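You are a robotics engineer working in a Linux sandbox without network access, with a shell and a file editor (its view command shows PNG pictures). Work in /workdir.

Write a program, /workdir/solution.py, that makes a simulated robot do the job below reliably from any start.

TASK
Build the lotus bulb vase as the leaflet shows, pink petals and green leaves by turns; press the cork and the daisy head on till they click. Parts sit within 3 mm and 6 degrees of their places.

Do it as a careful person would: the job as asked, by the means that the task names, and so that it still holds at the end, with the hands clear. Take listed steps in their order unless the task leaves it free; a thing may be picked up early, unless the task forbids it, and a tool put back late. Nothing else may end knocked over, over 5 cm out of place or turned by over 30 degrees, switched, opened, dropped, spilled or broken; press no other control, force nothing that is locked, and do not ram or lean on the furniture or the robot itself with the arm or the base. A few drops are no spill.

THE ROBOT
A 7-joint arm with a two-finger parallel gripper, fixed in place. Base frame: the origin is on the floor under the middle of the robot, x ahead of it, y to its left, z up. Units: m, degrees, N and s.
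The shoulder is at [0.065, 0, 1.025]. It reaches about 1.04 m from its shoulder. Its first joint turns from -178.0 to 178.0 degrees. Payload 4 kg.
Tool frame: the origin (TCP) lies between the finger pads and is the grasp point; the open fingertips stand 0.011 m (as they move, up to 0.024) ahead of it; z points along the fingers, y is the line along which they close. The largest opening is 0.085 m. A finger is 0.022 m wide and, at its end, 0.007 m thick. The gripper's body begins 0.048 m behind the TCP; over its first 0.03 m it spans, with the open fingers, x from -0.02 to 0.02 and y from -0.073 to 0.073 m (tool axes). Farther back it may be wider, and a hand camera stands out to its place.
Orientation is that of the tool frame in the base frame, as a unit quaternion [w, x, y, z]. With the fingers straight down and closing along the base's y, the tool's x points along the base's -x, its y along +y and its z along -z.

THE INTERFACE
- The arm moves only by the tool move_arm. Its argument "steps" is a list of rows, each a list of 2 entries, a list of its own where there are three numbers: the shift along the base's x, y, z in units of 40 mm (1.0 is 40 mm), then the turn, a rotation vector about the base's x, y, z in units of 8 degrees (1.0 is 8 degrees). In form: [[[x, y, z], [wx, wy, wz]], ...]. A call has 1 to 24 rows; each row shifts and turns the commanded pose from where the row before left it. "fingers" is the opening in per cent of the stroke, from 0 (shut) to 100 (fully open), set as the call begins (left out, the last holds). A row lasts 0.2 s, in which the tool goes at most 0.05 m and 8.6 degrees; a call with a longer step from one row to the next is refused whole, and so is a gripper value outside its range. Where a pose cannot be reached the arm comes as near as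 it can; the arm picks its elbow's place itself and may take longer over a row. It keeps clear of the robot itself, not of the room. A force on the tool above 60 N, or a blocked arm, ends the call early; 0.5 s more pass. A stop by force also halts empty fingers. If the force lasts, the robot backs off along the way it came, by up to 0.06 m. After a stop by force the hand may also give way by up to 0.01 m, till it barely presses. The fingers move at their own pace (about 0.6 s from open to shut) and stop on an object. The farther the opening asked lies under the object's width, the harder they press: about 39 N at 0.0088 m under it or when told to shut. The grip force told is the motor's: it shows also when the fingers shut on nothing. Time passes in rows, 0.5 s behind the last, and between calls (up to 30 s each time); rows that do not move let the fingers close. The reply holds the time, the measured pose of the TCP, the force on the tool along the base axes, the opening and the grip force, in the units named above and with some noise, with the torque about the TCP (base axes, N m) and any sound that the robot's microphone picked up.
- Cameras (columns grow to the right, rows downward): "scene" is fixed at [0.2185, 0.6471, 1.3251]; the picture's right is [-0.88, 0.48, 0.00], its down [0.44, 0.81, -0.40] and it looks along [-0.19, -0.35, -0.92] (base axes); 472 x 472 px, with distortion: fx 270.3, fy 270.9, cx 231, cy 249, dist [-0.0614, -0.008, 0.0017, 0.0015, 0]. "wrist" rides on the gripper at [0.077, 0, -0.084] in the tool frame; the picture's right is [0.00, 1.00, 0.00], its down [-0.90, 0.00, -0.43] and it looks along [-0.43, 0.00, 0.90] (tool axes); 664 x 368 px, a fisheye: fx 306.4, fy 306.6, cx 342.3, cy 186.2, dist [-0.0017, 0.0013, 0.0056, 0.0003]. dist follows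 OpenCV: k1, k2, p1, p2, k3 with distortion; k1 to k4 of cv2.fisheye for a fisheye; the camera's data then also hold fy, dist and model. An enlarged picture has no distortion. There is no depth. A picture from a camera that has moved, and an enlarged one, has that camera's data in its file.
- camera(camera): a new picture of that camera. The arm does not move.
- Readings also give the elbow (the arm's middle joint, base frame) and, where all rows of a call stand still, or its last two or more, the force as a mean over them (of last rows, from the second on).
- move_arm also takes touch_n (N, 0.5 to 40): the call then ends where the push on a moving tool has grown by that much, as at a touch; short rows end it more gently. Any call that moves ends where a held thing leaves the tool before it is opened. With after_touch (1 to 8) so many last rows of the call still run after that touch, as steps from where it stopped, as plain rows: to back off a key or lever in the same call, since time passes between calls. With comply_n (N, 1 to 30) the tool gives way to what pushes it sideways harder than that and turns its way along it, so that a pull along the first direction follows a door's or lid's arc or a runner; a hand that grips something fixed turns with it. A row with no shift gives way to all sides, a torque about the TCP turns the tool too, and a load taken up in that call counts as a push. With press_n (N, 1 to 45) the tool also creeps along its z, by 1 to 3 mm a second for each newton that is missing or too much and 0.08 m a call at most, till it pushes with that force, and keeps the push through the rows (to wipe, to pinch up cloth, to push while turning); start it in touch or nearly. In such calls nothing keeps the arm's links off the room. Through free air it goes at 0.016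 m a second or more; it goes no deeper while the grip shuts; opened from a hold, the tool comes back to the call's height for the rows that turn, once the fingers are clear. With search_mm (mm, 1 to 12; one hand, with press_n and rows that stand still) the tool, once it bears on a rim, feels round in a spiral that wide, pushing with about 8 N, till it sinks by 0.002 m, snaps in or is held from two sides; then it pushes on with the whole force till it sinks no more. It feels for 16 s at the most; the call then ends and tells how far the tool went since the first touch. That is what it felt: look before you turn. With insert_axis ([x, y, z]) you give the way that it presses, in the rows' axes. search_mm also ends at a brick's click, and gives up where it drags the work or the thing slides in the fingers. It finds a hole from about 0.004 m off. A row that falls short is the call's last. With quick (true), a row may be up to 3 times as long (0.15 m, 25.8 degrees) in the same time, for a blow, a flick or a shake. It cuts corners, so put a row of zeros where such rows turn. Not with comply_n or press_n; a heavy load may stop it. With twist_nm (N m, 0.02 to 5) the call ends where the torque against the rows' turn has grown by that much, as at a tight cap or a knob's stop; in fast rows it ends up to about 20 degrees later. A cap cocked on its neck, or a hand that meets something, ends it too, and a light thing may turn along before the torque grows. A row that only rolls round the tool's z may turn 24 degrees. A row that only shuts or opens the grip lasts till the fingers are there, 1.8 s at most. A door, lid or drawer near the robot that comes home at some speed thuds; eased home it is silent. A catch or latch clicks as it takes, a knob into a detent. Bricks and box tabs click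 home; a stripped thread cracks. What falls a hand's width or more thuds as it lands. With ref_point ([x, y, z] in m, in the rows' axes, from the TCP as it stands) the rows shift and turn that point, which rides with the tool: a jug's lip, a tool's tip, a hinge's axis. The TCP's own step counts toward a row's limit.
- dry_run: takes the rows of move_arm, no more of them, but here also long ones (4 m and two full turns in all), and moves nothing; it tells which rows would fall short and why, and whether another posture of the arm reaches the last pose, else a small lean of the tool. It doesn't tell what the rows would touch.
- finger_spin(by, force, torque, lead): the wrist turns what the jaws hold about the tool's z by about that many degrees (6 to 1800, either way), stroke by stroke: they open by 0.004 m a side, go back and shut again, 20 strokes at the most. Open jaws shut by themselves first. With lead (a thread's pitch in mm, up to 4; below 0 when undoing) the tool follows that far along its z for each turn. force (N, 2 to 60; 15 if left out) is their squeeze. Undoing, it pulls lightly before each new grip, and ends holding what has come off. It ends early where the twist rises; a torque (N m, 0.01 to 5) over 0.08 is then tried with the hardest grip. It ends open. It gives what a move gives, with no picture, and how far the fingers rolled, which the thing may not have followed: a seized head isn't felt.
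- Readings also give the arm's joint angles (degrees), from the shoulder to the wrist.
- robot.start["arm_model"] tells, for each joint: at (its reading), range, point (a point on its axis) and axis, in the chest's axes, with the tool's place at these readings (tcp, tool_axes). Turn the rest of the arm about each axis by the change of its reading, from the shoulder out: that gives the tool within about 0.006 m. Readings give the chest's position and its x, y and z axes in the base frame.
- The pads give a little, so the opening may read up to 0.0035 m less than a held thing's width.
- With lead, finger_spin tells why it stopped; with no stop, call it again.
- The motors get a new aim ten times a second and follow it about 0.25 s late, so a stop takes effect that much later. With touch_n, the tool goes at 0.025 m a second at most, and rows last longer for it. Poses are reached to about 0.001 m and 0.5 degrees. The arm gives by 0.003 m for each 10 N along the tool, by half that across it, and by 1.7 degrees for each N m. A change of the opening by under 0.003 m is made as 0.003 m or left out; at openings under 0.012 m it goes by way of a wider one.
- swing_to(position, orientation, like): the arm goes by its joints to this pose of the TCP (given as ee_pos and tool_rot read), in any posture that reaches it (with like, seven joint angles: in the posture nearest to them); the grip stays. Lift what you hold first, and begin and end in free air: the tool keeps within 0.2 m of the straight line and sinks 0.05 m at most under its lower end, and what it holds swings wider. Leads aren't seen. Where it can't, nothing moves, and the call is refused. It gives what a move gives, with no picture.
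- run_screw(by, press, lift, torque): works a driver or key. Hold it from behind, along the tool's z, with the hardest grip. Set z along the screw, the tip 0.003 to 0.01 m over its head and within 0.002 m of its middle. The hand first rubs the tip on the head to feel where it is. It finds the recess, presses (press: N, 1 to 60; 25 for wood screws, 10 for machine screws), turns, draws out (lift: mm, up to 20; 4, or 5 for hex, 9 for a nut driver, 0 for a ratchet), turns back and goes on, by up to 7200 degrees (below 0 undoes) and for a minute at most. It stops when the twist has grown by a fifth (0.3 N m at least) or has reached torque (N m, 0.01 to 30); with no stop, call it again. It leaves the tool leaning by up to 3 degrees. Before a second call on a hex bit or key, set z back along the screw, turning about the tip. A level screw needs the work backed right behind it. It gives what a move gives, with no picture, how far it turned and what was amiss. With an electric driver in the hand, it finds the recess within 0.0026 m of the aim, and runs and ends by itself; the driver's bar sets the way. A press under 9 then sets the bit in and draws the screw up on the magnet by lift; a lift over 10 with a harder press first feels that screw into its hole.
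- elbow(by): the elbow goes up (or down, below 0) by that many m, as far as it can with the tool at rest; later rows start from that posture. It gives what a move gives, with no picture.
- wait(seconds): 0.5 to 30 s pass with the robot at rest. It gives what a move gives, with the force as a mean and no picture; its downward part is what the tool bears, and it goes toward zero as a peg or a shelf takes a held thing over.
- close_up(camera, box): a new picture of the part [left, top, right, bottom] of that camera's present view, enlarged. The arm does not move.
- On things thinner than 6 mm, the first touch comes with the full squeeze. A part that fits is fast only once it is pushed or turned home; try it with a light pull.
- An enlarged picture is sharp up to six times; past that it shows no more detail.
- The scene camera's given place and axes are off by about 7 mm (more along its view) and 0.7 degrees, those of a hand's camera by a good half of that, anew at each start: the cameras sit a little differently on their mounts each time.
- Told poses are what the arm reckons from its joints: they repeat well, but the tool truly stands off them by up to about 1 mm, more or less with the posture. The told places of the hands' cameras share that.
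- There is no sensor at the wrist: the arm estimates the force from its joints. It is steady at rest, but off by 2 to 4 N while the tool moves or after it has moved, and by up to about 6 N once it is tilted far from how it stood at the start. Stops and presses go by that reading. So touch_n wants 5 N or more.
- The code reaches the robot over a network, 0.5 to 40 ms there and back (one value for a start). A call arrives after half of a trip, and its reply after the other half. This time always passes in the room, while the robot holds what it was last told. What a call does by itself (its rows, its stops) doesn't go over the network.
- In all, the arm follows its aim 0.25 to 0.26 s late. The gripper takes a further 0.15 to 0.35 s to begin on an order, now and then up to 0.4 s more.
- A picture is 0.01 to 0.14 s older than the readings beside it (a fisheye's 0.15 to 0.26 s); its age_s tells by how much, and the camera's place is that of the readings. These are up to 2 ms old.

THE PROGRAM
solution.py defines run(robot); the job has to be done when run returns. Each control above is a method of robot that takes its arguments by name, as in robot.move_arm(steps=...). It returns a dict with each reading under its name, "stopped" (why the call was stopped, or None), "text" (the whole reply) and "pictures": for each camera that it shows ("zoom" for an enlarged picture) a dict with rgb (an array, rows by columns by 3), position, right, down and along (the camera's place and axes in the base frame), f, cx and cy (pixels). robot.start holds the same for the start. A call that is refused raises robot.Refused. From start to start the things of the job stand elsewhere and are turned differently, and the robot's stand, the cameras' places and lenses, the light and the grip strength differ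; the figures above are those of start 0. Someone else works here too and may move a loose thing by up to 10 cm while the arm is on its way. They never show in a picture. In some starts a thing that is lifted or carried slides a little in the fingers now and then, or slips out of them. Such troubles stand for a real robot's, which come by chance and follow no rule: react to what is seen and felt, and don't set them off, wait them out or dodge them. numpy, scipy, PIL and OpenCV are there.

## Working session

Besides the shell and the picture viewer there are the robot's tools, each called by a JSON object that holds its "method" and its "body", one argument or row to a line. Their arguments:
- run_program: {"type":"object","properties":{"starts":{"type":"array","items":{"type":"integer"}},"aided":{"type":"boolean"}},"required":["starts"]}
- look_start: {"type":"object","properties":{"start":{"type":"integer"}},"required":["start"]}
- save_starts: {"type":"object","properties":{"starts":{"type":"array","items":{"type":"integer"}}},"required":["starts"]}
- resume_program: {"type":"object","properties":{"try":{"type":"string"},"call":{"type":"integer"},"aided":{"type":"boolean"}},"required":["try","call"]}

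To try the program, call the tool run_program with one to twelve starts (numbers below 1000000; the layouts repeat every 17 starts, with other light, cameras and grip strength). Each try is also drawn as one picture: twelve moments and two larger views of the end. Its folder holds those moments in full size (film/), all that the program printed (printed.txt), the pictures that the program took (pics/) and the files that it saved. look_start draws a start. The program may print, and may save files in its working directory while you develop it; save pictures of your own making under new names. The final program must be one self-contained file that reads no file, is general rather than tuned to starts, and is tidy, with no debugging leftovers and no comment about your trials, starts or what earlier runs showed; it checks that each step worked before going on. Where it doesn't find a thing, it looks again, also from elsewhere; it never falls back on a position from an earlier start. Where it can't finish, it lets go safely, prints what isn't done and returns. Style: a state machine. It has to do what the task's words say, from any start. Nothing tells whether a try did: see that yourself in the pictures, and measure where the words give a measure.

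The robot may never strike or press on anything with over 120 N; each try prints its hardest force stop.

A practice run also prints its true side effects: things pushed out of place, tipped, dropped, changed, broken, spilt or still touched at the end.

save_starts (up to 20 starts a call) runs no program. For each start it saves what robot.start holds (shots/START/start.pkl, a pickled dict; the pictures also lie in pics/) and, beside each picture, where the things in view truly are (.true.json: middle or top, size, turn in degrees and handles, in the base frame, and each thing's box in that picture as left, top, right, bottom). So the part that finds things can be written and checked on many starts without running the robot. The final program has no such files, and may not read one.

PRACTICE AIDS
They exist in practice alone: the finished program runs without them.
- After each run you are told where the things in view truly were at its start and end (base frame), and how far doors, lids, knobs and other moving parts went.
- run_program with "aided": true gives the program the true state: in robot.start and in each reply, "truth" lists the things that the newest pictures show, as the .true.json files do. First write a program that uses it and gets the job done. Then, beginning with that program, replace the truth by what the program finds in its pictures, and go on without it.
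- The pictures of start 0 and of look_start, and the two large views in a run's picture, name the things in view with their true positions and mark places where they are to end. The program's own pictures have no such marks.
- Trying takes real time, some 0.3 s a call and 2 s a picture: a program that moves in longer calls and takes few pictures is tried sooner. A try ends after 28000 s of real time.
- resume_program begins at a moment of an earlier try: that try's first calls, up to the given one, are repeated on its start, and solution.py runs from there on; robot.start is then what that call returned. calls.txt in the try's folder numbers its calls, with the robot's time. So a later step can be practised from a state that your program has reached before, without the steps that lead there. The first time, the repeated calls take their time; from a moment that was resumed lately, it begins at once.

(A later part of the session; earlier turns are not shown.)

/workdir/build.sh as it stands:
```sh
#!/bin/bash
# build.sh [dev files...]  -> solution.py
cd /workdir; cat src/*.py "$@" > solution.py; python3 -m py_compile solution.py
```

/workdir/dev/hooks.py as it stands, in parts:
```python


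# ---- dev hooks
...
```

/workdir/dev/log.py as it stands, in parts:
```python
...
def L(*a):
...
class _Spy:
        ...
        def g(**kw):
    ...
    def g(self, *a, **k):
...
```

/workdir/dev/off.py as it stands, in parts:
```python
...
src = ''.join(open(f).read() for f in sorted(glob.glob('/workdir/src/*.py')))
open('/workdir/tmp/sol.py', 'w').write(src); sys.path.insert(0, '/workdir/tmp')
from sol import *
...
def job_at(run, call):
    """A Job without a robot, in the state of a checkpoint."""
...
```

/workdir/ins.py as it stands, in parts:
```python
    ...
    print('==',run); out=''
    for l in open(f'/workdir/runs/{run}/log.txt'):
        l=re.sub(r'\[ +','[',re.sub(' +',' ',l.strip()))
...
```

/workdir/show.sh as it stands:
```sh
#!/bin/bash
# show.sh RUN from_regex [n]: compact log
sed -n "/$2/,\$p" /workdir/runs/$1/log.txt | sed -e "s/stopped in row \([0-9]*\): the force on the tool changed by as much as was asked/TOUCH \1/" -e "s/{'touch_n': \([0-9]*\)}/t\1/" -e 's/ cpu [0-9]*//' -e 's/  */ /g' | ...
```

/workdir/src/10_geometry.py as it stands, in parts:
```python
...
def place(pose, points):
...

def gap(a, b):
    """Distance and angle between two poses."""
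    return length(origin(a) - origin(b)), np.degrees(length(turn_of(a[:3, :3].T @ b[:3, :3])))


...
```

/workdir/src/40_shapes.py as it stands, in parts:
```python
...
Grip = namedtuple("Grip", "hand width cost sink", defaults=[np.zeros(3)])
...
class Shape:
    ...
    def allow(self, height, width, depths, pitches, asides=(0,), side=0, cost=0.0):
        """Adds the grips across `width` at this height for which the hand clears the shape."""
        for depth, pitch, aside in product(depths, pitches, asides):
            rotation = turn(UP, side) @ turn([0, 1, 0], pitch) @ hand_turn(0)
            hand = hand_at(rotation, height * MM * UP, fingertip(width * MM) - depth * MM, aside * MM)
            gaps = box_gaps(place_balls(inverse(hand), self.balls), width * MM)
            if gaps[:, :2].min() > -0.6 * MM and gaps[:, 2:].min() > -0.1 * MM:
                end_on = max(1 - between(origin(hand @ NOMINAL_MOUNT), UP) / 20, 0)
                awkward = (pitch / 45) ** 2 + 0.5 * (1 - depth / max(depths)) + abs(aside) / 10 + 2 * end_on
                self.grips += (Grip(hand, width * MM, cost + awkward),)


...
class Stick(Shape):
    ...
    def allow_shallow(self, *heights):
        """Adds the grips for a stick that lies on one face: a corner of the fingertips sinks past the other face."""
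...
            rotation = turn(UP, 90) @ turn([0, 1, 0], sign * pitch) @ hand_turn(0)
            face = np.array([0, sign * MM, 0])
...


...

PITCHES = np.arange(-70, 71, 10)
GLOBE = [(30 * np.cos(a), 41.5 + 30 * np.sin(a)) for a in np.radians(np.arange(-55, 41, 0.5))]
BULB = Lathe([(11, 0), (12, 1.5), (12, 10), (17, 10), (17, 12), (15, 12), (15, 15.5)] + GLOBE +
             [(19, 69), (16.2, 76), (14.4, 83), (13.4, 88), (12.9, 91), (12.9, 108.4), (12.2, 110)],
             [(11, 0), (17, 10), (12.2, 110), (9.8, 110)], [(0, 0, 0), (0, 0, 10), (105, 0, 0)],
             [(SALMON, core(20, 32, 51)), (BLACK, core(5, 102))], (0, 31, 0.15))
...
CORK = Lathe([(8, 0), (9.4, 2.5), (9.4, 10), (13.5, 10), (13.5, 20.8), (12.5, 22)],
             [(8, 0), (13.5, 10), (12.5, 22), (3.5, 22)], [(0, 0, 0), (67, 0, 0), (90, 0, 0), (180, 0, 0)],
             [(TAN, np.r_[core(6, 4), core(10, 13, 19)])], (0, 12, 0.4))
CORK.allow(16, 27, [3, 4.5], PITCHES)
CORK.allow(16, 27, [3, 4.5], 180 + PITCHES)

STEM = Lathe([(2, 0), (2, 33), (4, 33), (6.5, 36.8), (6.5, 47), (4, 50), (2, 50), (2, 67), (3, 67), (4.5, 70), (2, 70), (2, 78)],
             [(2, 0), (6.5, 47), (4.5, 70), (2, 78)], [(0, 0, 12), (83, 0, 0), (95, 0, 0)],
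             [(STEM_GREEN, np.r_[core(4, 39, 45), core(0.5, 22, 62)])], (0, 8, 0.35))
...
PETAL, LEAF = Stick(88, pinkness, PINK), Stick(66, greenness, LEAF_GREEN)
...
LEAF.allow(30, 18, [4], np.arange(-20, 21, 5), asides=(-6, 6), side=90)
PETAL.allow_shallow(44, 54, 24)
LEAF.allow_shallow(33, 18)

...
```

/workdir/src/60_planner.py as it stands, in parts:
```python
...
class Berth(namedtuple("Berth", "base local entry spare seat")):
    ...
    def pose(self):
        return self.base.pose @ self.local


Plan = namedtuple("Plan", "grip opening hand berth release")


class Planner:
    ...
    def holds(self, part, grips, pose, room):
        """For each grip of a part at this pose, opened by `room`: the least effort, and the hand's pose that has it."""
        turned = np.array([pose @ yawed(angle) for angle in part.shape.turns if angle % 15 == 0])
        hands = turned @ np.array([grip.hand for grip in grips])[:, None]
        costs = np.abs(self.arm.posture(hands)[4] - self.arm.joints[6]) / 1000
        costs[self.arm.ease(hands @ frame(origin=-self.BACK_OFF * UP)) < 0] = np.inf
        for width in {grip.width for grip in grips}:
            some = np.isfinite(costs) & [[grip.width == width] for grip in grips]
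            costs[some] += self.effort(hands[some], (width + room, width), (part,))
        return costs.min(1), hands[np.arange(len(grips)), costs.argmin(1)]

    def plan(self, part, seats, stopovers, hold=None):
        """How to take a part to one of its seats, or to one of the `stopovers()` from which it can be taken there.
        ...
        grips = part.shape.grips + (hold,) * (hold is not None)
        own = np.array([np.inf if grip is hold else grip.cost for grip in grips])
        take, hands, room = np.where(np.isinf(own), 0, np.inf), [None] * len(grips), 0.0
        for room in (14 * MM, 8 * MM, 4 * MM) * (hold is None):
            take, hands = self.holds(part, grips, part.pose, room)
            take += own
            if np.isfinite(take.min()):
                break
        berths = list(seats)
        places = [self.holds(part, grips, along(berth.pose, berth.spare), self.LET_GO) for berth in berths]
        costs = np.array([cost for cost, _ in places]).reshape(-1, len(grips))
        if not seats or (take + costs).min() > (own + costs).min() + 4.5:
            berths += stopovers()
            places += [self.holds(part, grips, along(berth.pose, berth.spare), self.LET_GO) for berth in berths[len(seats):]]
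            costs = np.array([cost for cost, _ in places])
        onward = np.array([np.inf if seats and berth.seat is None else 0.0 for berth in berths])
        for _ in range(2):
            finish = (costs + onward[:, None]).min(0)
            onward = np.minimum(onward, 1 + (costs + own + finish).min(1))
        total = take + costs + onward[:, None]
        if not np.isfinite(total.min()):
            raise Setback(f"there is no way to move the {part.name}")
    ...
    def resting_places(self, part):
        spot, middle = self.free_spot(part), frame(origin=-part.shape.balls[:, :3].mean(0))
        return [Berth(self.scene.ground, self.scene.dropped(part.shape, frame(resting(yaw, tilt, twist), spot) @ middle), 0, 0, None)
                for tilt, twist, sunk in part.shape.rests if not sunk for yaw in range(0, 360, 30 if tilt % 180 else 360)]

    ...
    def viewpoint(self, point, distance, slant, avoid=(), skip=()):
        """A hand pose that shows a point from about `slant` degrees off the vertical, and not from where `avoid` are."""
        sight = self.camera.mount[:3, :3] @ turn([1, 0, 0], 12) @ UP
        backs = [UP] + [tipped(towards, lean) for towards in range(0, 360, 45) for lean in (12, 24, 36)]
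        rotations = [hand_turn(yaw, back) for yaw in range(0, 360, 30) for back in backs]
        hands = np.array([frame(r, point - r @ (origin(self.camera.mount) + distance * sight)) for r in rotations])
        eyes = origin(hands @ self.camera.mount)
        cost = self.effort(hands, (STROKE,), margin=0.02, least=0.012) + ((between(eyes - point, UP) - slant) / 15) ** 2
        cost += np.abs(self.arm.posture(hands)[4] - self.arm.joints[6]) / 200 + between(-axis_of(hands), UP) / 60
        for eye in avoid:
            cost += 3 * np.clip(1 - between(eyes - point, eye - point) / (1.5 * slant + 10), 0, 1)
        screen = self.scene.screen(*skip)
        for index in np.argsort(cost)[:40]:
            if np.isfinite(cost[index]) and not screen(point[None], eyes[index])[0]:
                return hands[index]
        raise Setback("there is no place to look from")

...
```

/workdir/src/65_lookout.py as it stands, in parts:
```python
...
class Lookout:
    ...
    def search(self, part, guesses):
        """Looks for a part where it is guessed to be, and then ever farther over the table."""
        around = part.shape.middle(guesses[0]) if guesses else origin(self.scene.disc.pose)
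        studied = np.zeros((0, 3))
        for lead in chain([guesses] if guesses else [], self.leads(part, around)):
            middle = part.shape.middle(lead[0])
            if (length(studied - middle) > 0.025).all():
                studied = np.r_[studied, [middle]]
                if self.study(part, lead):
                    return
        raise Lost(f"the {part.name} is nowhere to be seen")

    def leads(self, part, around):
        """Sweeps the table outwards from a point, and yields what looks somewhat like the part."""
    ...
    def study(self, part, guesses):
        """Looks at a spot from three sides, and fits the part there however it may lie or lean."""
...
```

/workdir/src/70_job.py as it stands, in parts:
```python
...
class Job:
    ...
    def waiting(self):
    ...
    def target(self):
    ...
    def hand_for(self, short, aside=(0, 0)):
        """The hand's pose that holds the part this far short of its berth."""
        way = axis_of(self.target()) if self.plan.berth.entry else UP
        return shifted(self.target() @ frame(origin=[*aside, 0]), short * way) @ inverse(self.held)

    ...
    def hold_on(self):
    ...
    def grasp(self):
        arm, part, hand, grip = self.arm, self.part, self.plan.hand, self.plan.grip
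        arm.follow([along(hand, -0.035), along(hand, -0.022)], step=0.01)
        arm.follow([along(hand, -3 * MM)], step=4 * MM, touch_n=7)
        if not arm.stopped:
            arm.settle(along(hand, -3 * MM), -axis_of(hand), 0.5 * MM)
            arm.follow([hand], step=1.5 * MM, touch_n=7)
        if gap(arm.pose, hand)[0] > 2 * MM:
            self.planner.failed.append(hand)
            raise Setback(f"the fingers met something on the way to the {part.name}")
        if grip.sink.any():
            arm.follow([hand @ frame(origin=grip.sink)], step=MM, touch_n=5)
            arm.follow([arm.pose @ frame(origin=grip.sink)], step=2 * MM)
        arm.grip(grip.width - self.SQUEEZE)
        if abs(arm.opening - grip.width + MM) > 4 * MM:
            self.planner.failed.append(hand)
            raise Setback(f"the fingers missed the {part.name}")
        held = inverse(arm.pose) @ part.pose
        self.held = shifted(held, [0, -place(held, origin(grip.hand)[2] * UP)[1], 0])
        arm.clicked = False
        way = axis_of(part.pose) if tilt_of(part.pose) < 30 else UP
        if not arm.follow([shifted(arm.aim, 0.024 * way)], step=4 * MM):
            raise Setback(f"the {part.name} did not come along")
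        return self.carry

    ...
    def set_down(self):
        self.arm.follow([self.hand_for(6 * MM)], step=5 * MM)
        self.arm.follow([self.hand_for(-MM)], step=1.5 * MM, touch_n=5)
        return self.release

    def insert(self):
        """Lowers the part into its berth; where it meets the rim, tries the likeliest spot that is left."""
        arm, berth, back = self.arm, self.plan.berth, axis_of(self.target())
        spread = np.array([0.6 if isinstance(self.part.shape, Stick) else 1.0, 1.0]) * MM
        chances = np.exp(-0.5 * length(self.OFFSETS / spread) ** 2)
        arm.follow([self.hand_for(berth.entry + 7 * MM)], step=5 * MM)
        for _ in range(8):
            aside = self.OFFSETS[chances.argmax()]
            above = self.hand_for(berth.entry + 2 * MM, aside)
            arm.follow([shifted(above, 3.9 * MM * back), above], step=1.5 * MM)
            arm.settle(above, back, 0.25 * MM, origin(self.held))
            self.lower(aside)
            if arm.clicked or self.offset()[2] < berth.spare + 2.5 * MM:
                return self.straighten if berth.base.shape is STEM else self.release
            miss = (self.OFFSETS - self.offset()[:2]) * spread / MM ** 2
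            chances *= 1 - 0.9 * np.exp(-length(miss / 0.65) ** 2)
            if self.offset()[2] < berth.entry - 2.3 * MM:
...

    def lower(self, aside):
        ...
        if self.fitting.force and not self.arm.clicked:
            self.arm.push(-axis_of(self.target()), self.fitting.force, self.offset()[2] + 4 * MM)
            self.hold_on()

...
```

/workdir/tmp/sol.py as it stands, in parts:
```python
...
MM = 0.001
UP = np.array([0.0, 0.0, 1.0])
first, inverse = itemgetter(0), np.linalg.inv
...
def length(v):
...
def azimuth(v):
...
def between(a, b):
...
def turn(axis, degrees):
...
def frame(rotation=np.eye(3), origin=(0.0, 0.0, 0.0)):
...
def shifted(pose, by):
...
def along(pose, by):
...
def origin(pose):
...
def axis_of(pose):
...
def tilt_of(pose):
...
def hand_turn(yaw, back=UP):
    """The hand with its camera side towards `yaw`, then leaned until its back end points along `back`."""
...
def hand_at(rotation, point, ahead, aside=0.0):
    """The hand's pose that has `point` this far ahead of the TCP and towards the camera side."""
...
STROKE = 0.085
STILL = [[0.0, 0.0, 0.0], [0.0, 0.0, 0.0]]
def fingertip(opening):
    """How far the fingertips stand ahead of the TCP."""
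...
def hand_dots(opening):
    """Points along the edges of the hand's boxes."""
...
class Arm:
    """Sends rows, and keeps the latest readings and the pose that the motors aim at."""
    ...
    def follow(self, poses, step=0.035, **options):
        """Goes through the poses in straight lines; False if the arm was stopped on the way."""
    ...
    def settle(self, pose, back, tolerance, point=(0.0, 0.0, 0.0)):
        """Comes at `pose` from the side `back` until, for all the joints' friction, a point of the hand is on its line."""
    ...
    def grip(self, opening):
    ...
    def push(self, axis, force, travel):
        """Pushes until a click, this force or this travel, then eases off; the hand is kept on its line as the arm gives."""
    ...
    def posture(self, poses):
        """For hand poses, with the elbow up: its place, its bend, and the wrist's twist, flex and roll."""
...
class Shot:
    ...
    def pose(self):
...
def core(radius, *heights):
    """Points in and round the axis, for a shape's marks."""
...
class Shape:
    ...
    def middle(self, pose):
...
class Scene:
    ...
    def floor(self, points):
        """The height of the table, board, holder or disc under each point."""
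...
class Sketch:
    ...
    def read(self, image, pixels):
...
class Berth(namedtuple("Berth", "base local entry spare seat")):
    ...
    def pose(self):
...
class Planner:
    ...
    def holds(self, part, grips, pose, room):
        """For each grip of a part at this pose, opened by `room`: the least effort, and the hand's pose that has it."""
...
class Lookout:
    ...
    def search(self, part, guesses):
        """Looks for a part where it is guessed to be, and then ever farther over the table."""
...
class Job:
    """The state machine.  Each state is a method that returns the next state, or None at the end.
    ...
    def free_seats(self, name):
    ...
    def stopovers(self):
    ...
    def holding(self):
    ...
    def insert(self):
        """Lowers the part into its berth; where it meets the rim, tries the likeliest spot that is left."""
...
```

View /workdir/runs/035_start34/film.png

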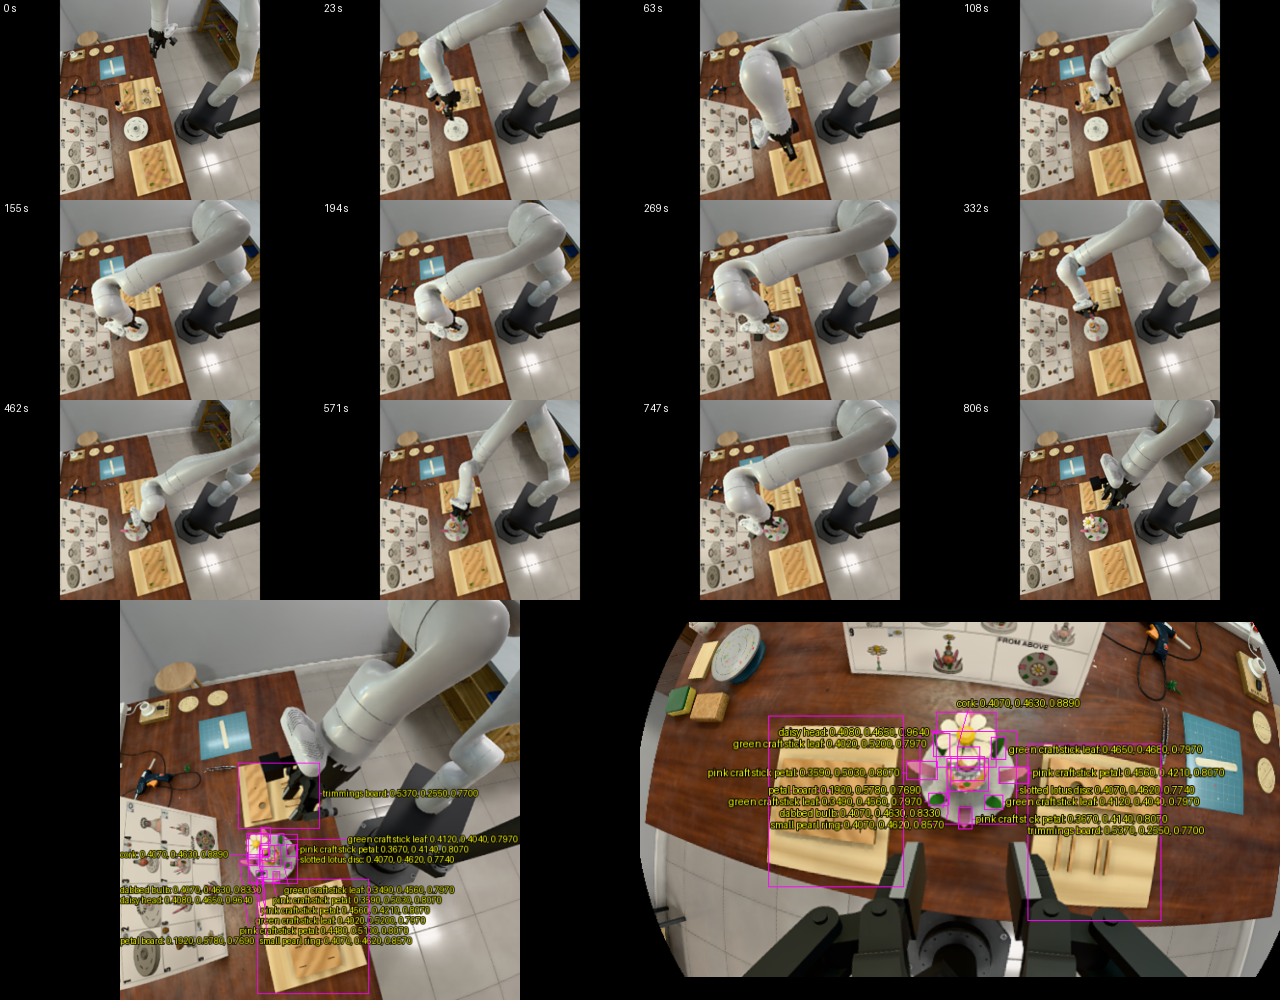

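```bash
cd /workdir && python3 ins.py 035_start34 | cut -c1-220; ./show.sh 035_start34 "CARRY daisy" 40
```

```text
== 035_start34
large ring 0->0 #18 0.67/0.78 [-0.17 -0.28 0.03]: [-0.7 -0.2 0.7|0. -0.] => 0.84/0.88 [-0.74 0.69 0.97] [-0. -0.1 0.4]
bulb 0->0 #24 0.84/0.40 [0.2 -0.75 0.03]: [0.9 0.3 -0.3|-0. -0.] => 0.85/0.63 [0.35 0.35 0.43] [-0.3 0.1 -0. ]
small ring 0->0 #30 0.75/0.89 [0.27 0.21 1.11]: [0. -0.2 -0.3|0. -0.] => 0.62/1.00 [0.57 0.57 1.29] [-0. -0.1 0.2]
cork 47->20 #38 0.60/0.82 [1.01 -0.19 -0.99]: [-0.3 0.8 1.4|-0. 0.] => 0.70/0.94 [-0.23 0.42 1.79] [0.1 0.5 0.1] => 0.77/0.93 [0.06 -0.4 -0.02] [0.2 0.5 0. ]
petal 3->20 #45 0.79/0.82 [-0.01 1. 0. ]: [-0.3 0.7 1.8|0. 0.] [-0.5 0.7 0.9|0. 0.] => 0.81/0.82 [-0.39 0.36 -0.6 ] [4.3 -0.1 1.4]
petal 3->20 #51 0.87/0.86 [0.16 -1.43 0.04]: [-0. 0.3 12.3|0. 0.] [-0.2 0.1 -0.1|-0. -0.6] => 0.95/0.87 [-0.26 0.67 -0.11] [4.6 0.1 -0.1]
petal 14->10 #57 0.92/0.83 [-0.08 -0.13 0.03]: [-0.4 0.7 4.8|-0. -0.] [-0.5 0.7 4.3|-0. -0.] [-0.4 0.3 3.8|-0. -0.] [-0.5 0.5 1. |-0. -0.3] => 0.76/0.65 [-0.02 -0.1 -0.36] [4.1 -0.2 -0.5]
petal 8->10 #63 0.96/0.93 [0.13 -1.15 0.12]: [-0.5 0.2 12.4|0. 0.] [-0.4 0. 0.6|0. -0.6] => 0.90/0.85 [-0.32 -0.04 1.99] [2.3 -0.1 0.5]
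leaf 16->35 #69 0.77/0.94 [0.03 1.02 0.15]: [0.2 -0.1 0.6|-0. -0.] => 0.62/0.88 [0.23 -0.02 0.05] [3.8 -0.1 -0.1]
leaf 10->30 #75 0.85/0.76 [0.11 0.15 0.03]: [-0.3 -0. 12.3|0. -0.] [-0.8 1.5 14.7|-0. 0.9] [-0.2 -0.8 12.7|-0. -0.9] [0.3 1. 10.8|0.3 0.6] [0. 0.4 0.1|0.3 0.6] => 0.74/0.97 [0.12 -0.7 -0.62] [-4.3 0. -0.1]
leaf 1->20 #81 0.99/0.92 [-0.1 -0.78 0.01]: [0.2 -0.8 0.1|-0. 0.] => 0.81/0.82 [0.32 0.41 0.26] [3.8 0.1 0.1]
leaf 6->15 #87 1.02/0.90 [0.04 -1.34 -0.02]: [-0.6 0.6 1. |0. -0.] [-0.5 0.5 1. |0. -0.] => 0.58/0.85 [-0.24 -0.24 -0. ] [-4.4 -0.5 -0.2]
stem 0->0 #93 0.78/0.72 [-0.43 0.61 -0. ]: [-0.1 -0.1 -0.1|0. -0.] => 0.67/0.82 [-0.06 -0.15 0.1 ] [0.3 0.1 0. ]
daisy 25->10 #103 0.56/0.75 [-0.04 -0.05 1.05]: [0.9 -0.3 7. |-0. -0.] => 0.67/0.23 [1.1 0.37 -1.17] [-0.7 0.8 0.2]

CARRY daisy #493
 measure daisy 0.56/0.75 [-0.04 -0.05 1.05] mm [-3. -0.1 -1.7] deg shot 103
 measure bulb 0.69/0.80 [-0.05 0.12 0.02] mm [-0. -0. 0.] deg shot 105
 measure cork 0.57/0.78 [ 0.14 -0. 0.03] mm [-0. 0.1 0. ] deg shot 106
 measure stem 0.63/0.81 [-0. 0.07 0.03] mm [ 0. 0.1 -0. ] deg shot 107
INSERT daisy #503
 #506 12 t5 z995.1 F [-0.3, -1.0, 0.5] w16.8 26.7 | TOUCH 7 |  at [ 0.9 -0.3 7. ] aim [-0. -0.]
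 #511 3 {} z989.2 F [-1.0, -0.8, 6.8] w16.8 27.3 | | heard: snap
STRAIGHTEN daisy #513
RELEASE daisy #515
 short 1.17
CHECK daisy #518
 measure daisy 0.67/0.23 [ 1.74 0.43 -2.33] mm [-0.3 0.7 1.5] deg shot 108
 off [ 1.1 0.37 -1.17] mm [-0.7 0.8 0.2] deg
CHOOSE daisy #520
LEAVE daisy #520
```

```bash
cd /workdir; ./show.sh 035_start35 "APPROACH cork" 8; ./show.sh 035_start36 "APPROACH bulb" 8; ./show.sh 035_start46 "APPROACH petal" 62; cat > tmp/a.py <<'E'
import sys; sys.path.insert(0,'dev')
from off import *
for run,call,name in [('runs/035_start35',145,'cork'),('runs/035_start36',81,'bulb')]:
    job=job_at(run,call); P=job.planner
    part=next(p for p in job.scene.parts if p.name==name); job.part=part
    if part.pose is None: part.pose=part.last
    print(name,part.shape.middle(part.pose),tilt_of(part.pose),azimuth(axis_of(part.pose)),'leaflet',origin(job.scene.leaflet.pose),azimuth(job.scene.leaflet.pose[:3,0]),'sh',job.arm.shoulder)
    grips=part.shape.grips
    take,_=P.holds(part,grips,part.pose,4*MM)
    print(' take',[(round(g.width*1000),round(float(between(-axis_of(g.hand),UP))),round(float(c),1)) for g,c in zip(grips,take) if np.isfinite(c)])
    for b in job.free_seats(name)+job.stopovers():
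        c,_=P.holds(part,grips,along(b.pose,b.spare),6*MM)
        if b.seat is not None or round(azimuth(axis_of(b.pose)))%90==0: print(' ',b.seat,round(tilt_of(b.pose)),sorted({int(round(float(between(-axis_of(g.hand),UP)))*np.sign(origin(g.hand)[0]+1e-9)) for g,c in zip(grips,c) if np.isfinite(c)}))
E
python3 tmp/a.py
```

```text
APPROACH cork #142
RECOVER cork #142 there is no way to move the cork
STAND_BACK cork #142
LOCATE cork #145
 study cork True 0.84/0.66 [597.4 360.4 771.4] axis az 174 tilt 179.9 x tilt 89.9 sunk -0.1 from [598. 360. 771.] shots [36, 37, 38]
APPROACH cork #155
RECOVER cork #155 there is no way to move the cork

APPROACH bulb #77
RECOVER bulb #77 there is no way to move the bulb
STAND_BACK bulb #77
LOCATE bulb #80
 study bulb True 0.76/0.51 [762. 429.5 786.3] axis az 35 tilt 105.4 x tilt 164.6 sunk 0.3 from [762. 429. 786.] shots [22, 23, 24]
APPROACH bulb #89
RECOVER bulb #89 there is no way to move the bulb

APPROACH petal #189
 plan w18 cost 0.00 lean 1->20 roll 64->8 final ('disc', 0) [ 0. 0. 58.1] pitch 0 open 32
 confirm petal True 0.98/0.75 [272.1 492.9 811.6] tilt 1.4 moved [-0.2 0.1 -0.1] shot 43
GRASP petal #194
 #196 5 t7 z829.3 F [-1.2, 1.9, 1.4] w32.5 0.0 | | 
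 #197 3 t7 z825.9 F [-1.9, 1.2, 0.9] w32.5 0.0 | | 
 #198 3 {'fingers': 10.588235294117649} z825.9 F [-2.4, 1.2, 1.1] w18.0 35.0 | | 
CARRY petal #199
 measure petal 0.69/0.62 [-0.16 -0.1 0.01] mm [0.7 0. 0.1] deg shot 45
 disc 1.00 [ 0.1 0.32 -0.07] mm [ 0. -0. 0.] deg shot 46
INSERT petal #205
 #209 19 t5 z833.5 F [-1.1, -0.5, -0.5] w18.0 35.2 | TOUCH 6 |  at [-0. -0.4 13.3] aim [-0. -0.]
 #216 19 t5 z833.8 F [-2.8, 0.0, 0.0] w18.0 34.5 | TOUCH 6 |  at [ 0.4 -0.4 13.6] aim [0. 0.6]
 #221 19 t5 z834.6 F [-1.0, -0.5, 1.3] w18.0 35.4 | TOUCH 8 |  at [-0. 1.2 14.9] aim [0. 0.6]
 #225 8 {} z839.3 F [-0.8, 0.6, 1.3] w8.8 0.0 | stopped in row 4: the held thing left the tool | 
 #226 23 t5 z818.7 F [-0.3, 1.3, 0.6] w8.8 0.1 | |  at [-0.3 2. -1.7] aim [-0. 0.3]
RECOVER petal #226 the petal slipped out
 short -1.69
STAND_BACK petal #226
LOCATE petal #229
 study petal True 0.62/0.23 [519.5 376.1 775.6] axis az 57 tilt 97.5 x tilt 98.8 sunk 4.1 from [510. 345. 807.] shots [47, 48, 49]
APPROACH petal #240
 plan w18 cost 4.00 lean 20->10 roll 8->-75 final ('table', None) [ -0. -26.7 37.4] pitch 80 open 24
 confirm petal True 0.72/0.36 [527.4 389.2 782. ] tilt 90.0 moved [ 7.9 13.1 6.3] shot 50
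 plan w18 cost 3.00 lean 10->10 roll -165->105 final ('table', None) [ 0. 26.7 37.4] pitch 80 open 24
 confirm petal True 0.51/0.34 [528.9 389.3 782. ] tilt 90.0 moved [1.4 0.1 0. ] shot 51
GRASP petal #251
 #253 5 t7 z811.8 F [-0.8, 1.7, -1.1] w24.0 0.0 | | 
 #255 3 t7 z808.0 F [-3.3, -0.4, -0.5] w24.0 0.0 | | 
 #256 5 t5 z804.1 F [-2.7, -1.0, 0.2] w24.0 0.0 | | 
RECOVER petal #258 the fingers missed the petal
STAND_BACK petal #258
LOCATE petal #261
 study petal True 0.81/0.41 [528.1 387.5 773.5] axis az 54 tilt 104.0 x tilt 89.2 sunk -0.4 from [510. 345. 807.] shots [52, 53, 54]
APPROACH petal #271
RECOVER petal #271 there is no way to move the petal
STAND_BACK petal #271
LOCATE petal #274
 study petal True 0.88/0.49 [528.3 387.4 773.1] axis az 54 tilt 104.8 x tilt 88.3 sunk -0.4 from [510. 345. 807.] shots [55, 56, 57]
APPROACH petal #284
RECOVER petal #284 there is no way to move the petal
STAND_BACK petal #284
LOCATE petal #287
 study petal True 0.91/0.44 [528.3 387.6 773.2] axis az 54 tilt 104.0 x tilt 87.3 sunk 0.2 from [510. 345. 807.] shots [58, 59, 60]
APPROACH petal #296
RECOVER petal #296 there is no way to move the petal
STAND_BACK petal #296
LOCATE petal #299
 study petal True 0.96/0.53 [528.3 387.6 773. ] axis az 54 tilt 104.6 x tilt 88.5 sunk -0.2 from [510. 345. 807.] shots [61, 62, 63]
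APPROACH petal #309
RECOVER petal #309 there is no way to move the petal
STAND_BACK petal #309
LOCATE petal #312
 study petal True 0.98/0.49 [528.6 387.3 773.5] axis az 54 tilt 104.9 x tilt 83.1 sunk -0.1 from [510. 345. 807.] shots [64, 65, 66]
APPROACH petal #321
RECOVER petal #321 there is no way to move the petal
STAND_BACK petal #321
LOCATE petal #324
 study petal True 1.02/0.51 [528.5 387.4 773.5] axis az 55 tilt 105.1 x tilt 83.1 sunk -0.2 from [510. 345. 807.] shots [67, 68, 69]
APPROACH petal #334
RECOVER petal #334 there is no way to move the petal
cork [0.6  0.36 0.77] 179.87515994619855 -130.00954786351977 leaflet [0.42 0.62 0.76] -52.01648107840607 sh [0.06 0.   1.02]
 take [(27, 170, 0.7), (27, 180, 0.4), (27, 170, 0.8), (27, 180, 0.6)]
  0 0 [-70, -60, -50, -40, -30, -20, -10, 0, 10, 20, 30, 40, 50, 60, 70]
  None 0 [-70, -60, -50, -40, -30, -20, -10, 0, 10, 20, 30, 40, 50]
  None 67 [-70, -60, -50, -40, -30, 30, 40, 50, 60, 70]
  None 67 [-140, -130, -120, -110, -70, -60, -50, -40, -30, -20, 10, 20, 30, 40, 50, 60, 70, 110, 120]
  None 67 [-70, -60, -50, -40, 40, 50, 60, 70]
  None 67 [-130, -120, -110, -70, -60, -50, -40, -30, -20, 0, 10, 20, 30, 40, 50, 60, 70, 110]
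  None 90 [-110, -70, -60, -50, 70, 110]
  None 90 [-160, -150, -140, -130, -120, -110, -70, -60, -50, -40, 30, 40, 50, 60, 70, 110, 120, 130, 140]
  None 90 [-110, -70, 70, 110, 120, 130]
  None 90 [-150, -140, -130, -120, -110, -70, -60, -50, -40, 20, 30, 40, 50, 60, 70, 110, 120, 130, 140]
  None 180 [-170, 170, 180]
bulb [0.76 0.43 0.79] 105.11514162316307 34.78414126666132 leaflet [0.52 0.61 0.76] -40.17671023638028 sh [ 0.06 -0.    1.02]
 take []
  0 0 [-70, -60, -50, -40, -30, -20, -10, 0, 10, 20, 30, 40, 50, 60]
  None 0 [-70, -60, -50, -40, -30, -20, -10, 0, 10, 20, 30, 40, 50, 60]
  None 105 []
  None 105 [-70, -60, 50, 60, 70]
  None 105 [-70, -60, 60, 70]
  None 105 [-70, -60, -50, 30, 40, 50, 60, 70]
```

```bash
cd /workdir && cat > tmp/ed.py <<'E'
def sub(p,a,b):
    p='/workdir/'+p
    s=open(p).read(); assert s.count(a)==1,(p,a,s.count(a)); open(p,'w').write(s.replace(a,b))
E
python3 - <<'E'
import sys; sys.path.insert(0,'/workdir/tmp')
from ed import sub
sub('src/40_shapes.py',"awkward = (pitch / 45) ** 2 + 0.5","awkward = min(abs(pitch) / 45, 1.6) ** 2 + 0.5")
sub('src/40_shapes.py','''        for height, pitch, sign in product(heights, range(30, 81, 10), (-1, 1)):
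            rotation = turn(UP, 90) @ turn([0, 1, 0], sign * pitch) @ hand_turn(0)
            face = np.array([0, sign * MM, 0])
            hand = hand_at(rotation, height * MM * UP + face, fingertip(18 * MM), -sign * 11 * MM)
            self.grips += (Grip(hand, 18 * MM, 3 + (sign < 0) + abs(height - heights[0]) / 20, -4.5 * face @ rotation),)
''','''        for height, slant, sign in product(heights, (-60, -50, -40, -25, -12, 12, 25, 40), (-1, 1)):
            rotation = turn(UP, 90) @ turn([0, 1, 0], sign * (90 + slant)) @ hand_turn(0)
            face = np.array([0, sign * MM, 0])
            hand = hand_at(rotation, height * MM * UP + face, fingertip(18 * MM), np.sign(sign * slant) * 11 * MM)
            awkward = 3 + (sign * slant > 0) + 12 / abs(slant) + abs(height - heights[0]) / 20
            self.grips += (Grip(hand, 18 * MM, awkward, -7 * face @ rotation),)
''')
sub('src/40_shapes.py','PITCHES = np.arange(-70, 71, 10)','PITCHES = np.arange(-170, 181, 10)')
sub('src/40_shapes.py','''CORK.allow(16, 27, [3, 4.5], PITCHES)
CORK.allow(16, 27, [3, 4.5], 180 + PITCHES)
''','''CORK.allow(16, 27, [3, 4.5], PITCHES)
CORK.allow(15, 27, [3], [-150, -140, -130, -50, -40, 40, 50, 130, 140, 150], asides=(-6, 6))
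''')
sub('src/40_shapes.py','''PETAL.allow_shallow(44, 54, 24)
LEAF.allow_shallow(33, 18)''','''PETAL.allow_shallow(44, 55, 28, 12)
LEAF.allow_shallow(33, 22, 10)''')
sub('src/60_planner.py',"@ middle), 0, 0, None)","@ middle), 0, 4 * MM, None)")
sub('src/70_job.py','''            arm.follow([hand @ frame(origin=grip.sink)], step=MM, touch_n=5)
            arm.follow([arm.pose @ frame(origin=grip.sink)], step=2 * MM)
''','''            arm.follow([hand @ frame(origin=grip.sink)], step=1.5 * MM)
''')
sub('src/70_job.py','''            arm.settle(above, back, 0.25 * MM, origin(self.held))
''','''            arm.settle(above, back, 0.25 * MM, origin(self.held))
            self.hold_on()
''')
sub('src/65_lookout.py','''                if self.study(part, lead):
                    return
''','''                if self.study(part, lead):
                    if length(part.shape.middle(part.pose) - middle) > 0.02:
                        self.study(part, [part.pose])
                    return
''')
E
cat > tmp/pl.py <<'E'
import sys; sys.path.insert(0,'dev')
from off import *
def show(job,part):
    t=time.time(); P=job.planner; job.part=part; out=[]; pose0=part.pose
    try:
        for _ in range(4):
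            r=P.plan(part,job.free_seats(part.name),job.stopovers)
            out.append('w%.0f%s c%.1f pitch %.0f lean %.0f->%.0f %s tilt %.0f'%(r.grip.width*1000,'S'*int(r.grip.sink.any()),r.grip.cost,between(-axis_of(r.grip.hand),UP),between(-axis_of(r.hand),UP),between(-axis_of(r.release),UP),r.berth.base.name,tilt_of(r.berth.pose)))
            if r.berth.seat is not None: break
            part.pose=r.berth.pose
    except Setback as e: out.append(str(e))
    part.pose=pose0
    print(part.name,' | '.join(out),'%.0fs'%(time.time()-t))
if __name__=='__main__':
    print({n:len(s.grips) for n,s in dict(b=BULB,c=CORK,s=STEM,p=PETAL,l=LEAF).items()})
    for a in sys.argv[1:]:
        run,call=a.split(':'); job=job_at('runs/'+run,int(call))
        w=job.waiting(); part=min([p for p in w if p.name==w[0].name],key=lambda p:(p.last is None,p.pose is None))
        if part.pose is None: part.pose=part.last
        show(job,part)
E
python3 tmp/pl.py 035_start35:145 035_start36:81 035_start46:290 034_start11:346
```

```text
{'b': 67, 'c': 92, 's': 216, 'p': 77, 'l': 79}
cork there is no way to move the cork 9s
bulb w60 c3.1 pitch 130 lean 25->25 table tilt 105 | w60 c0.9 pitch 30 lean 75->30 disc tilt 0 2s
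petal w18S c3.5 pitch 115 lean 10->25 table tilt 90 | w18S c3.8 pitch 30 lean 60->10 disc tilt 20 2s
petal w18S c3.8 pitch 40 lean 43->40 petal board tilt 0 | w18 c0.4 pitch 15 lean 15->5 disc tilt 20 1s
```

```bash
cd /workdir && python3 - <<'E'
import sys; sys.path.insert(0,'/workdir/tmp')
from ed import sub
sub('src/60_planner.py','''        costs = np.abs(self.arm.posture(hands)[4] - self.arm.joints[6]) / 1000
''','''        costs = np.abs(self.arm.posture(hands)[4] - self.arm.joints[6]) / 1000 + (np.maximum(lean_of(hands) - 35, 0) / 25) ** 2
''')
sub('src/60_planner.py',"between(-axis_of(hands), UP) / 60","lean_of(hands) / 60")
sub('src/10_geometry.py','''def gap(a, b):''','''def lean_of(hand):
    return between(-axis_of(hand), UP)


def gap(a, b):''')
E
cat > tmp/a.py <<'E'
import sys; sys.path.insert(0,'dev')
from off import *
job=job_at('runs/035_start35',145); P=job.planner
part=next(p for p in job.scene.parts if p.name=='cork'); job.part=part; part.pose=part.last
grips=part.shape.grips
take,_=P.holds(part,grips,part.pose,4*MM)
for g,c in zip(grips,take):
    if lean_of(g.hand)>125 and lean_of(g.hand)<165:
        h=part.pose@g.hand
        print(round(lean_of(g.hand)),round(float(c),1),'low %.1f'%((place(h,hand_dots(.027))[:,2].min()-job.scene.table)*1000),end='; ')
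print(job.scene.floor(origin(part.pose)+core(20,0)))
E
python3 tmp/a.py
```

```text
160 inf low -0.5; 150 inf low -2.0; 140 inf low -3.3; 130 inf low -4.3; 130 inf low -4.3; 140 inf low -3.3; 150 inf low -2.0; 160 inf low -0.5; 160 inf low -1.9; 150 inf low -3.3; 140 inf low -4.5; 130 inf low -5.3; 130 inf low -5.2; 140 inf low -4.4; 150 inf low -3.3; 160 inf low -1.9; 150 inf low -4.0; 150 0.6 low 2.0; 140 inf low -6.2; 140 0.7 low 1.6; 130 inf low -7.9; 130 2.0 low 1.3; 130 1.2 low 1.3; 130 inf low -7.9; 140 0.8 low 1.6; 140 inf low -6.1; 150 0.6 low 2.0; 150 inf low -4.0; [0.76 0.76 0.76 0.76 0.76 0.76 0.76]
```

```bash
cd /workdir && python3 - <<'E'
import sys; sys.path.insert(0,'/workdir/tmp')
from ed import sub
sub('src/60_planner.py','''        return self.base.pose @ self.local
''','''        return self.base.pose @ self.local

    @property
    def way_out(self):
        return axis_of(self.pose) if self.entry else UP
''')
sub('src/60_planner.py','''        berths = list(seats)
        places = [self.holds(part, grips, along(berth.pose, berth.spare), self.LET_GO) for berth in berths]
''','''
        def place_in(berth):
            return self.holds(part, grips, shifted(berth.pose, berth.spare * berth.way_out), self.LET_GO)

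        berths, places = list(seats), [place_in(berth) for berth in seats]
''')
sub('src/60_planner.py',"places += [self.holds(part, grips, along(berth.pose, berth.spare), self.LET_GO) for berth in berths[len(seats):]]","places += [place_in(berth) for berth in berths[len(seats):]]")
sub('src/70_job.py','''        way = axis_of(self.target()) if self.plan.berth.entry else UP
        return shifted(self.target() @ frame(origin=[*aside, 0]), short * way) @ inverse(self.held)''','''        return shifted(self.target() @ frame(origin=[*aside, 0]), short * self.plan.berth.way_out) @ inverse(self.held)''')
sub('src/70_job.py',"arm, berth, back = self.arm, self.plan.berth, axis_of(self.target())","arm, berth, back = self.arm, self.plan.berth, self.plan.berth.way_out")
sub('src/70_job.py',"self.arm.push(-axis_of(self.target()),","self.arm.push(-berth.way_out,")
sub('src/70_job.py',"self.arm.follow([self.hand_for(6 * MM)], step=5 * MM)","self.arm.follow([self.hand_for(9 * MM)], step=5 * MM)")
E
python3 tmp/pl.py 035_start35:145 035_start36:81 035_start46:290 034_start11:346
```

```text
{'b': 67, 'c': 92, 's': 216, 'p': 77, 'l': 79}
cork w27 c3.2 pitch 130 lean 50->40 table tilt 90 | w27 c1.0 pitch 40 lean 50->40 bulb tilt 0 12s
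bulb w60 c3.1 pitch 130 lean 25->25 table tilt 105 | w60 c1.7 pitch 50 lean 55->50 disc tilt 0 2s
petal w18S c3.5 pitch 115 lean 10->25 table tilt 90 | w18S c3.8 pitch 30 lean 60->10 disc tilt 20 2s
petal w18S c3.8 pitch 40 lean 43->40 petal board tilt 0 | w18 c0.4 pitch 15 lean 15->5 disc tilt 20 1s
```

```bash
cd /workdir && cat > dev/drop.py <<'E'

# ---- injected drops
import random
_rng = random.Random(); _when = {}; _done = set()
_send0 = Arm.send
def _send(self, rows, **o):
    j = _J[0]
    if j and j.held is not None and j.part.name in DROP and j.part not in _done and not o and j.holding():
        if not _when: _rng.seed(int(abs(origin(j.scene.disc.pose)).sum() * 1e7))
        n = _when.setdefault(j.part, _rng.randint(4, 55))
        if n >= len(rows): _when[j.part] -= len(rows)
        else:
            _done.add(j.part)
            if n: _send0(self, rows[:n])
            L('   DROP at', np.round(j.part.shape.middle(self.pose @ j.held) * 1000))
            _send0(self, (rows[n:] + [STILL] * 4)[:4], fingers=min(100., 100 * (self.opening + .012) / STROKE))
            _send0(self, [STILL] * 3, fingers=100 * (j.plan.grip.width - j.SQUEEZE) / STROKE)
            self.stopped = 'injected'; return
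    _send0(self, rows, **o)
Arm.send = _send
_give0 = Job.give_up
def _give(self):
    _give0(self)
    if not isinstance(self.part.shape, Stick): return self.leave
    print('GAVE UP', self.part.name, _C[0]); self.part.pose = self.part.pose if self.part.pose is not None else self.part.last
    self.seated[self.part] = self.free_seats(self.part.name)[0]._replace(base=self.scene.ground); return self.choose
Job.give_up = _give
_rec0 = Job.recover
def _rec(self, state, trouble):
    if 'no way to move' in str(trouble): self.setbacks[self.part] += 4
    import io, contextlib
    if not isinstance(trouble, Setback): return _rec0(self, state, trouble)
    with contextlib.redirect_stdout(io.StringIO()): return _rec0(self, state, trouble)
Job.recover = _rec
E
echo "DROP = ('petal', 'leaf')" > tmp/d.py; ./build.sh dev/hooks.py dev/log.py tmp/d.py dev/drop.py
cat > story.py <<'E'
# story.py RUN...: one line per part: what happened to it
import sys,re
for run in sys.argv[1:]:
    print('==',run,end='')
    for l in open(f'/workdir/runs/{run}/log.txt'):
        l=re.sub(r'\[ +','[',re.sub(' +',' ',l.strip())); w=l.split()
        if not w: continue
        if w[0]=='CHOOSE': new=True
        elif w[0] in('APPROACH','LOCATE') and new: new=False; print('\n'+l.split(' ',1)[1].split(' cpu')[0],end=':')
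        if w[0]=='DROP': print(' DROP',l[8:].replace('.',''),end='')
        elif w[0]=='study': m=re.search(r'(True|False) (\S+) (\[.*?\]) axis az (\S+) tilt (\S+)',l); print(' st%s %s %s t%.0f'%('' if m[1]=='True' else '-NO',m[2],re.sub(r'\.\d*','',m[3]),float(m[5])),end='')
        elif w[0]=='plan': m=re.search(r"lean (\S+).*final \('(\w+).*pitch (\d+)",l); last=' p%s/%s>%s'%(m[3],m[1].split('->')[0],m[2]); 
        elif w[0] in('GRASP',): print(last,end='')
        elif w[0]=='confirm' and 'False' in l: print(' conf-NO',end='')
        elif w[0]=='RECOVER' and 'injected' not in l: m=re.search(r'#(\d+) cpu \d+ (.*)',l); t=m[2]; print(' !%s %s'%(m[1],'SLIP' if 'left the tool' in t or 'slipped' in t else re.sub(r'^(the|there is) (petal |leaf |bulb |cork )?','',t)[:26]),end=';')
        elif w[0] in('PRESS','GIVE_UP','FIND_DISC','SHOVE'): print(' '+w[0],end='')
    print()
E
```

```text
(no output)
```

{"method": "run_program", "body": {
  "starts": [35,36,44]
}}

```text
start 35: the program ran to its end; ended at 3651 s after 2140 calls; force stops 0; side effects: none; picture: runs/036_start35/film.png
truly, at the start (base frame, m): slotted lotus disc middle [0.377, 0.407, 0.774], turned -42.0 degrees; pink craft stick petal middle [0.093, 0.596, 0.812], turned 38.0 degrees; green craft stick leaf middle [0.154, 0.519, 0.801], turned 38.0 degrees; pink craft stick petal middle [0.187, 0.606, 0.812], turned 38.0 degrees; green craft stick leaf middle [0.123, 0.558, 0.801], turned 38.0 degrees; pink craft stick petal middle [0.186, 0.478, 0.812], turned 38.0 degrees; green craft stick leaf middle [0.155, 0.647, 0.801], turned 38.0 degrees; pink craft stick petal middle [0.249, 0.528, 0.812], turned 38.0 degrees; green craft stick leaf middle [0.216, 0.568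, 0.801], turned 38.0 degrees; large pearl ring middle [0.421, 0.232, 0.779], turned -47.0 degrees; dabbed bulb middle [0.501, 0.3, 0.825], turned -47.0 degrees; small pearl ring middle [0.469, 0.181, 0.778], turned -47.0 degrees; flower stem middle [0.56, 0.26, 0.807], turned -47.0 degrees; cork middle [0.598, 0.361, 0.771], turned 75.0 degrees; daisy head middle [0.546, 0.157, 0.779], turned -47.0 degrees; trimmings board middle [0.498, 0.216, 0.77], turned -47.0 degrees
truly, at the end (base frame, m): slotted lotus disc middle [0.379, 0.405, 0.774], turned -42.0 degrees; pink craft stick petal middle [0.337, 0.359, 0.807], turned 138.0 degrees; green craft stick leaf middle [0.154, 0.519, 0.801], turned 38.0 degrees; pink craft stick petal middle [0.332, 0.448, 0.807], turned 48.0 degrees; green craft stick leaf middle [0.415, 0.331, 0.778], turned 47.0 degrees; pink craft stick petal middle [0.422, 0.452, 0.807], turned -42.0 degrees; green craft stick leaf middle [0.332, 0.313, 0.793], turned 144.0 degrees; pink craft stick petal middle [0.46, 0.365, 0.761], turned 133.0 degrees; green craft stick leaf middle [0.188, 0.663, 0.769], turned 25.0 degrees; large pearl ring middle [0.379, 0.405, 0.784], turned -5.0 degrees; dabbed bulb middle [0.379, 0.406, 0.833], turned -23.0 degrees; small pearl ring middle [0.379, 0.406, 0.857], turned 5.0 degrees; flower stem middle [0.376, 0.411, 0.939], turned -80.0 degrees; cork middle [0.379, 0.406, 0.889], turned 69.0 degrees; daisy head middle [0.546, 0.157, 0.779], turned -47.0 degrees; trimmings board middle [0.498, 0.216, 0.77], turned -47.0 degrees
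truly, parts that move: turntable plate turns from 0 (shut) to 360 (open) degrees: -0 at the start, -0 to -0 on the way, -0 at the end; tweezers arm turns from 0 (shut) to 4 (open) degrees: -0 at the start, -0 to -0 on the way, -0 at the end
GAVE UP petal 809
GAVE UP leaf 1266
GAVE UP leaf 1659
GAVE UP leaf 1957
GAVE UP leaf 1985
Not done: stem, daisy.
calls 2140 shots 467 cpu 279

start 36: the program ran to its end; ended at 3278 s after 1934 calls; force stops 1, the hardest at 60 N; side effects: none; picture: runs/036_start36/film.png
truly, at the start (base frame, m): slotted lotus disc middle [0.451, 0.411, 0.774], turned -43.0 degrees; pink craft stick petal middle [0.179, 0.602, 0.812], turned 51.0 degrees; green craft stick leaf middle [0.255, 0.54, 0.801], turned 51.0 degrees; pink craft stick petal middle [0.268, 0.633, 0.812], turned 51.0 degrees; green craft stick leaf middle [0.216, 0.572, 0.801], turned 51.0 degrees; pink craft stick petal middle [0.295, 0.508, 0.812], turned 51.0 degrees; pink craft stick petal middle [0.346, 0.57, 0.812], turned 51.0 degrees; green craft stick leaf middle [0.305, 0.603, 0.801], turned 51.0 degrees; large pearl ring middle [0.532, 0.261, 0.779], turned -49.0 degrees; dabbed bulb middle [0.762, 0.429, 0.786], turned 136.0 degrees; small pearl ring middle [0.578, 0.208, 0.778], turned -49.0 degrees; cork middle [0.601, 0.101, 0.779], turned 177.0 degrees; daisy head middle [0.429, 0.238, 0.771], turned -7.0 degrees; petal board middle [0.261, 0.587, 0.769], turned -39.0 degrees
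truly, at the end (base frame, m): slotted lotus disc middle [0.461, 0.42, 0.774], turned -43.0 degrees; pink craft stick petal middle [0.504, 0.466, 0.807], turned 137.0 degrees; green craft stick leaf middle [0.584, 0.153, 0.769], turned 19.0 degrees; pink craft stick petal middle [0.507, 0.378, 0.807], turned -133.0 degrees; green craft stick leaf middle [0.49, 0.239, 0.769], turned -159.0 degrees; pink craft stick petal middle [0.415, 0.463, 0.807], turned 47.0 degrees; green craft stick leaf middle [0.26, 0.592, 0.787], turned -131.0 degrees; pink craft stick petal middle [0.418, 0.375, 0.807], turned -43.0 degrees; green craft stick leaf middle [0.403, 0.418, 0.797], turned 92.0 degrees; dabbed bulb middle [0.46, 0.42, 0.833], turned 61.0 degrees; small pearl ring middle [0.46, 0.42, 0.857], turned -22.0 degrees; flower stem middle [0.461, 0.42, 0.921], turned -38.0 degrees; cork middle [0.46, 0.42, 0.889], turned -137.0 degrees; daisy head middle [0.461, 0.42, 0.963], turned 120.0 degrees; trimmings board middle [0.609, 0.241, 0.77], turned -49.0 degrees; petal board middle [0.261, 0.587, 0.769], turned -39.0 degrees
truly, parts that move: tweezers arm turns from 0 (shut) to 4 (open) degrees: -0 at the start, -0 to -0 on the way, -0 at the end
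GAVE UP leaf 1447
GAVE UP leaf 1747
GAVE UP leaf 1810
The vase is built.
calls 1934 shots 375 cpu 228

start 44: the program ran to its end; ended at 787 s after 410 calls; force stops 0; side effects: none; picture: runs/036_start44/film.png
truly, at the start (base frame, m): slotted lotus disc middle [0.413, 0.372, 0.774], turned -132.0 degrees; pink craft stick petal middle [0.131, 0.561, 0.812], turned 53.0 degrees; green craft stick leaf middle [0.209, 0.502, 0.801], turned 53.0 degrees; pink craft stick petal middle [0.219, 0.594, 0.812], turned 53.0 degrees; green craft stick leaf middle [0.169, 0.532, 0.801], turned 53.0 degrees; pink craft stick petal middle [0.25, 0.47, 0.812], turned 53.0 degrees; green craft stick leaf middle [0.178, 0.626, 0.801], turned 53.0 degrees; pink craft stick petal middle [0.299, 0.533, 0.812], turned 53.0 degrees; green craft stick leaf middle [0.258, 0.565, 0.801], turned 53.0 degrees; large pearl ring middle [0.46, 0.198, 0.779], turned -45.0 degrees; dabbed bulb middle [0.537, 0.269, 0.825], turned -45.0 degrees; small pearl ring middle [0.509, 0.148, 0.778], turned -45.0 degrees; flower stem middle [0.598, 0.23, 0.807], turned -45.0 degrees; cork middle [0.648, 0.284, 0.772], turned 153.0 degrees; daisy head middle [0.53, 0.026, 0.779], turned 57.0 degrees; petal board middle [0.213, 0.548, 0.769], turned -37.0 degrees
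truly, at the end (base frame, m): slotted lotus disc middle [0.413, 0.372, 0.774], turned -132.0 degrees; pink craft stick petal middle [0.131, 0.561, 0.812], turned 53.0 degrees; green craft stick leaf middle [0.209, 0.502, 0.801], turned 53.0 degrees; pink craft stick petal middle [0.219, 0.594, 0.812], turned 53.0 degrees; green craft stick leaf middle [0.169, 0.532, 0.801], turned 53.0 degrees; pink craft stick petal middle [0.25, 0.47, 0.812], turned 53.0 degrees; green craft stick leaf middle [0.178, 0.626, 0.801], turned 53.0 degrees; pink craft stick petal middle [0.299, 0.533, 0.812], turned 53.0 degrees; green craft stick leaf middle [0.258, 0.565, 0.801], turned 53.0 degrees; large pearl ring middle [0.413, 0.372, 0.784], turned -35.0 degrees; dabbed bulb middle [0.413, 0.371, 0.833], turned -34.0 degrees; small pearl ring middle [0.413, 0.371, 0.858], turned 53.0 degrees; flower stem middle [0.598, 0.23, 0.807], turned -45.0 degrees; cork middle [0.648, 0.284, 0.772], turned 153.0 degrees; daisy head middle [0.53, 0.026, 0.779], turned 57.0 degrees; trimmings board middle [0.537, 0.184, 0.77], turned -45.0 degrees
truly, parts that move: turntable plate turns from 0 (shut) to 360 (open) degrees: -0 at the start, -0 to -0 on the way, -0 at the end; tweezers arm turns from 0 (shut) to 4 (open) degrees: -0 at the start, -0 to -0 on the way, -0 at the end
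Not done: small ring, cork, petal, petal, petal, petal, leaf, leaf, leaf, leaf, stem, daisy.
calls 410 shots 108 cpu 66
```

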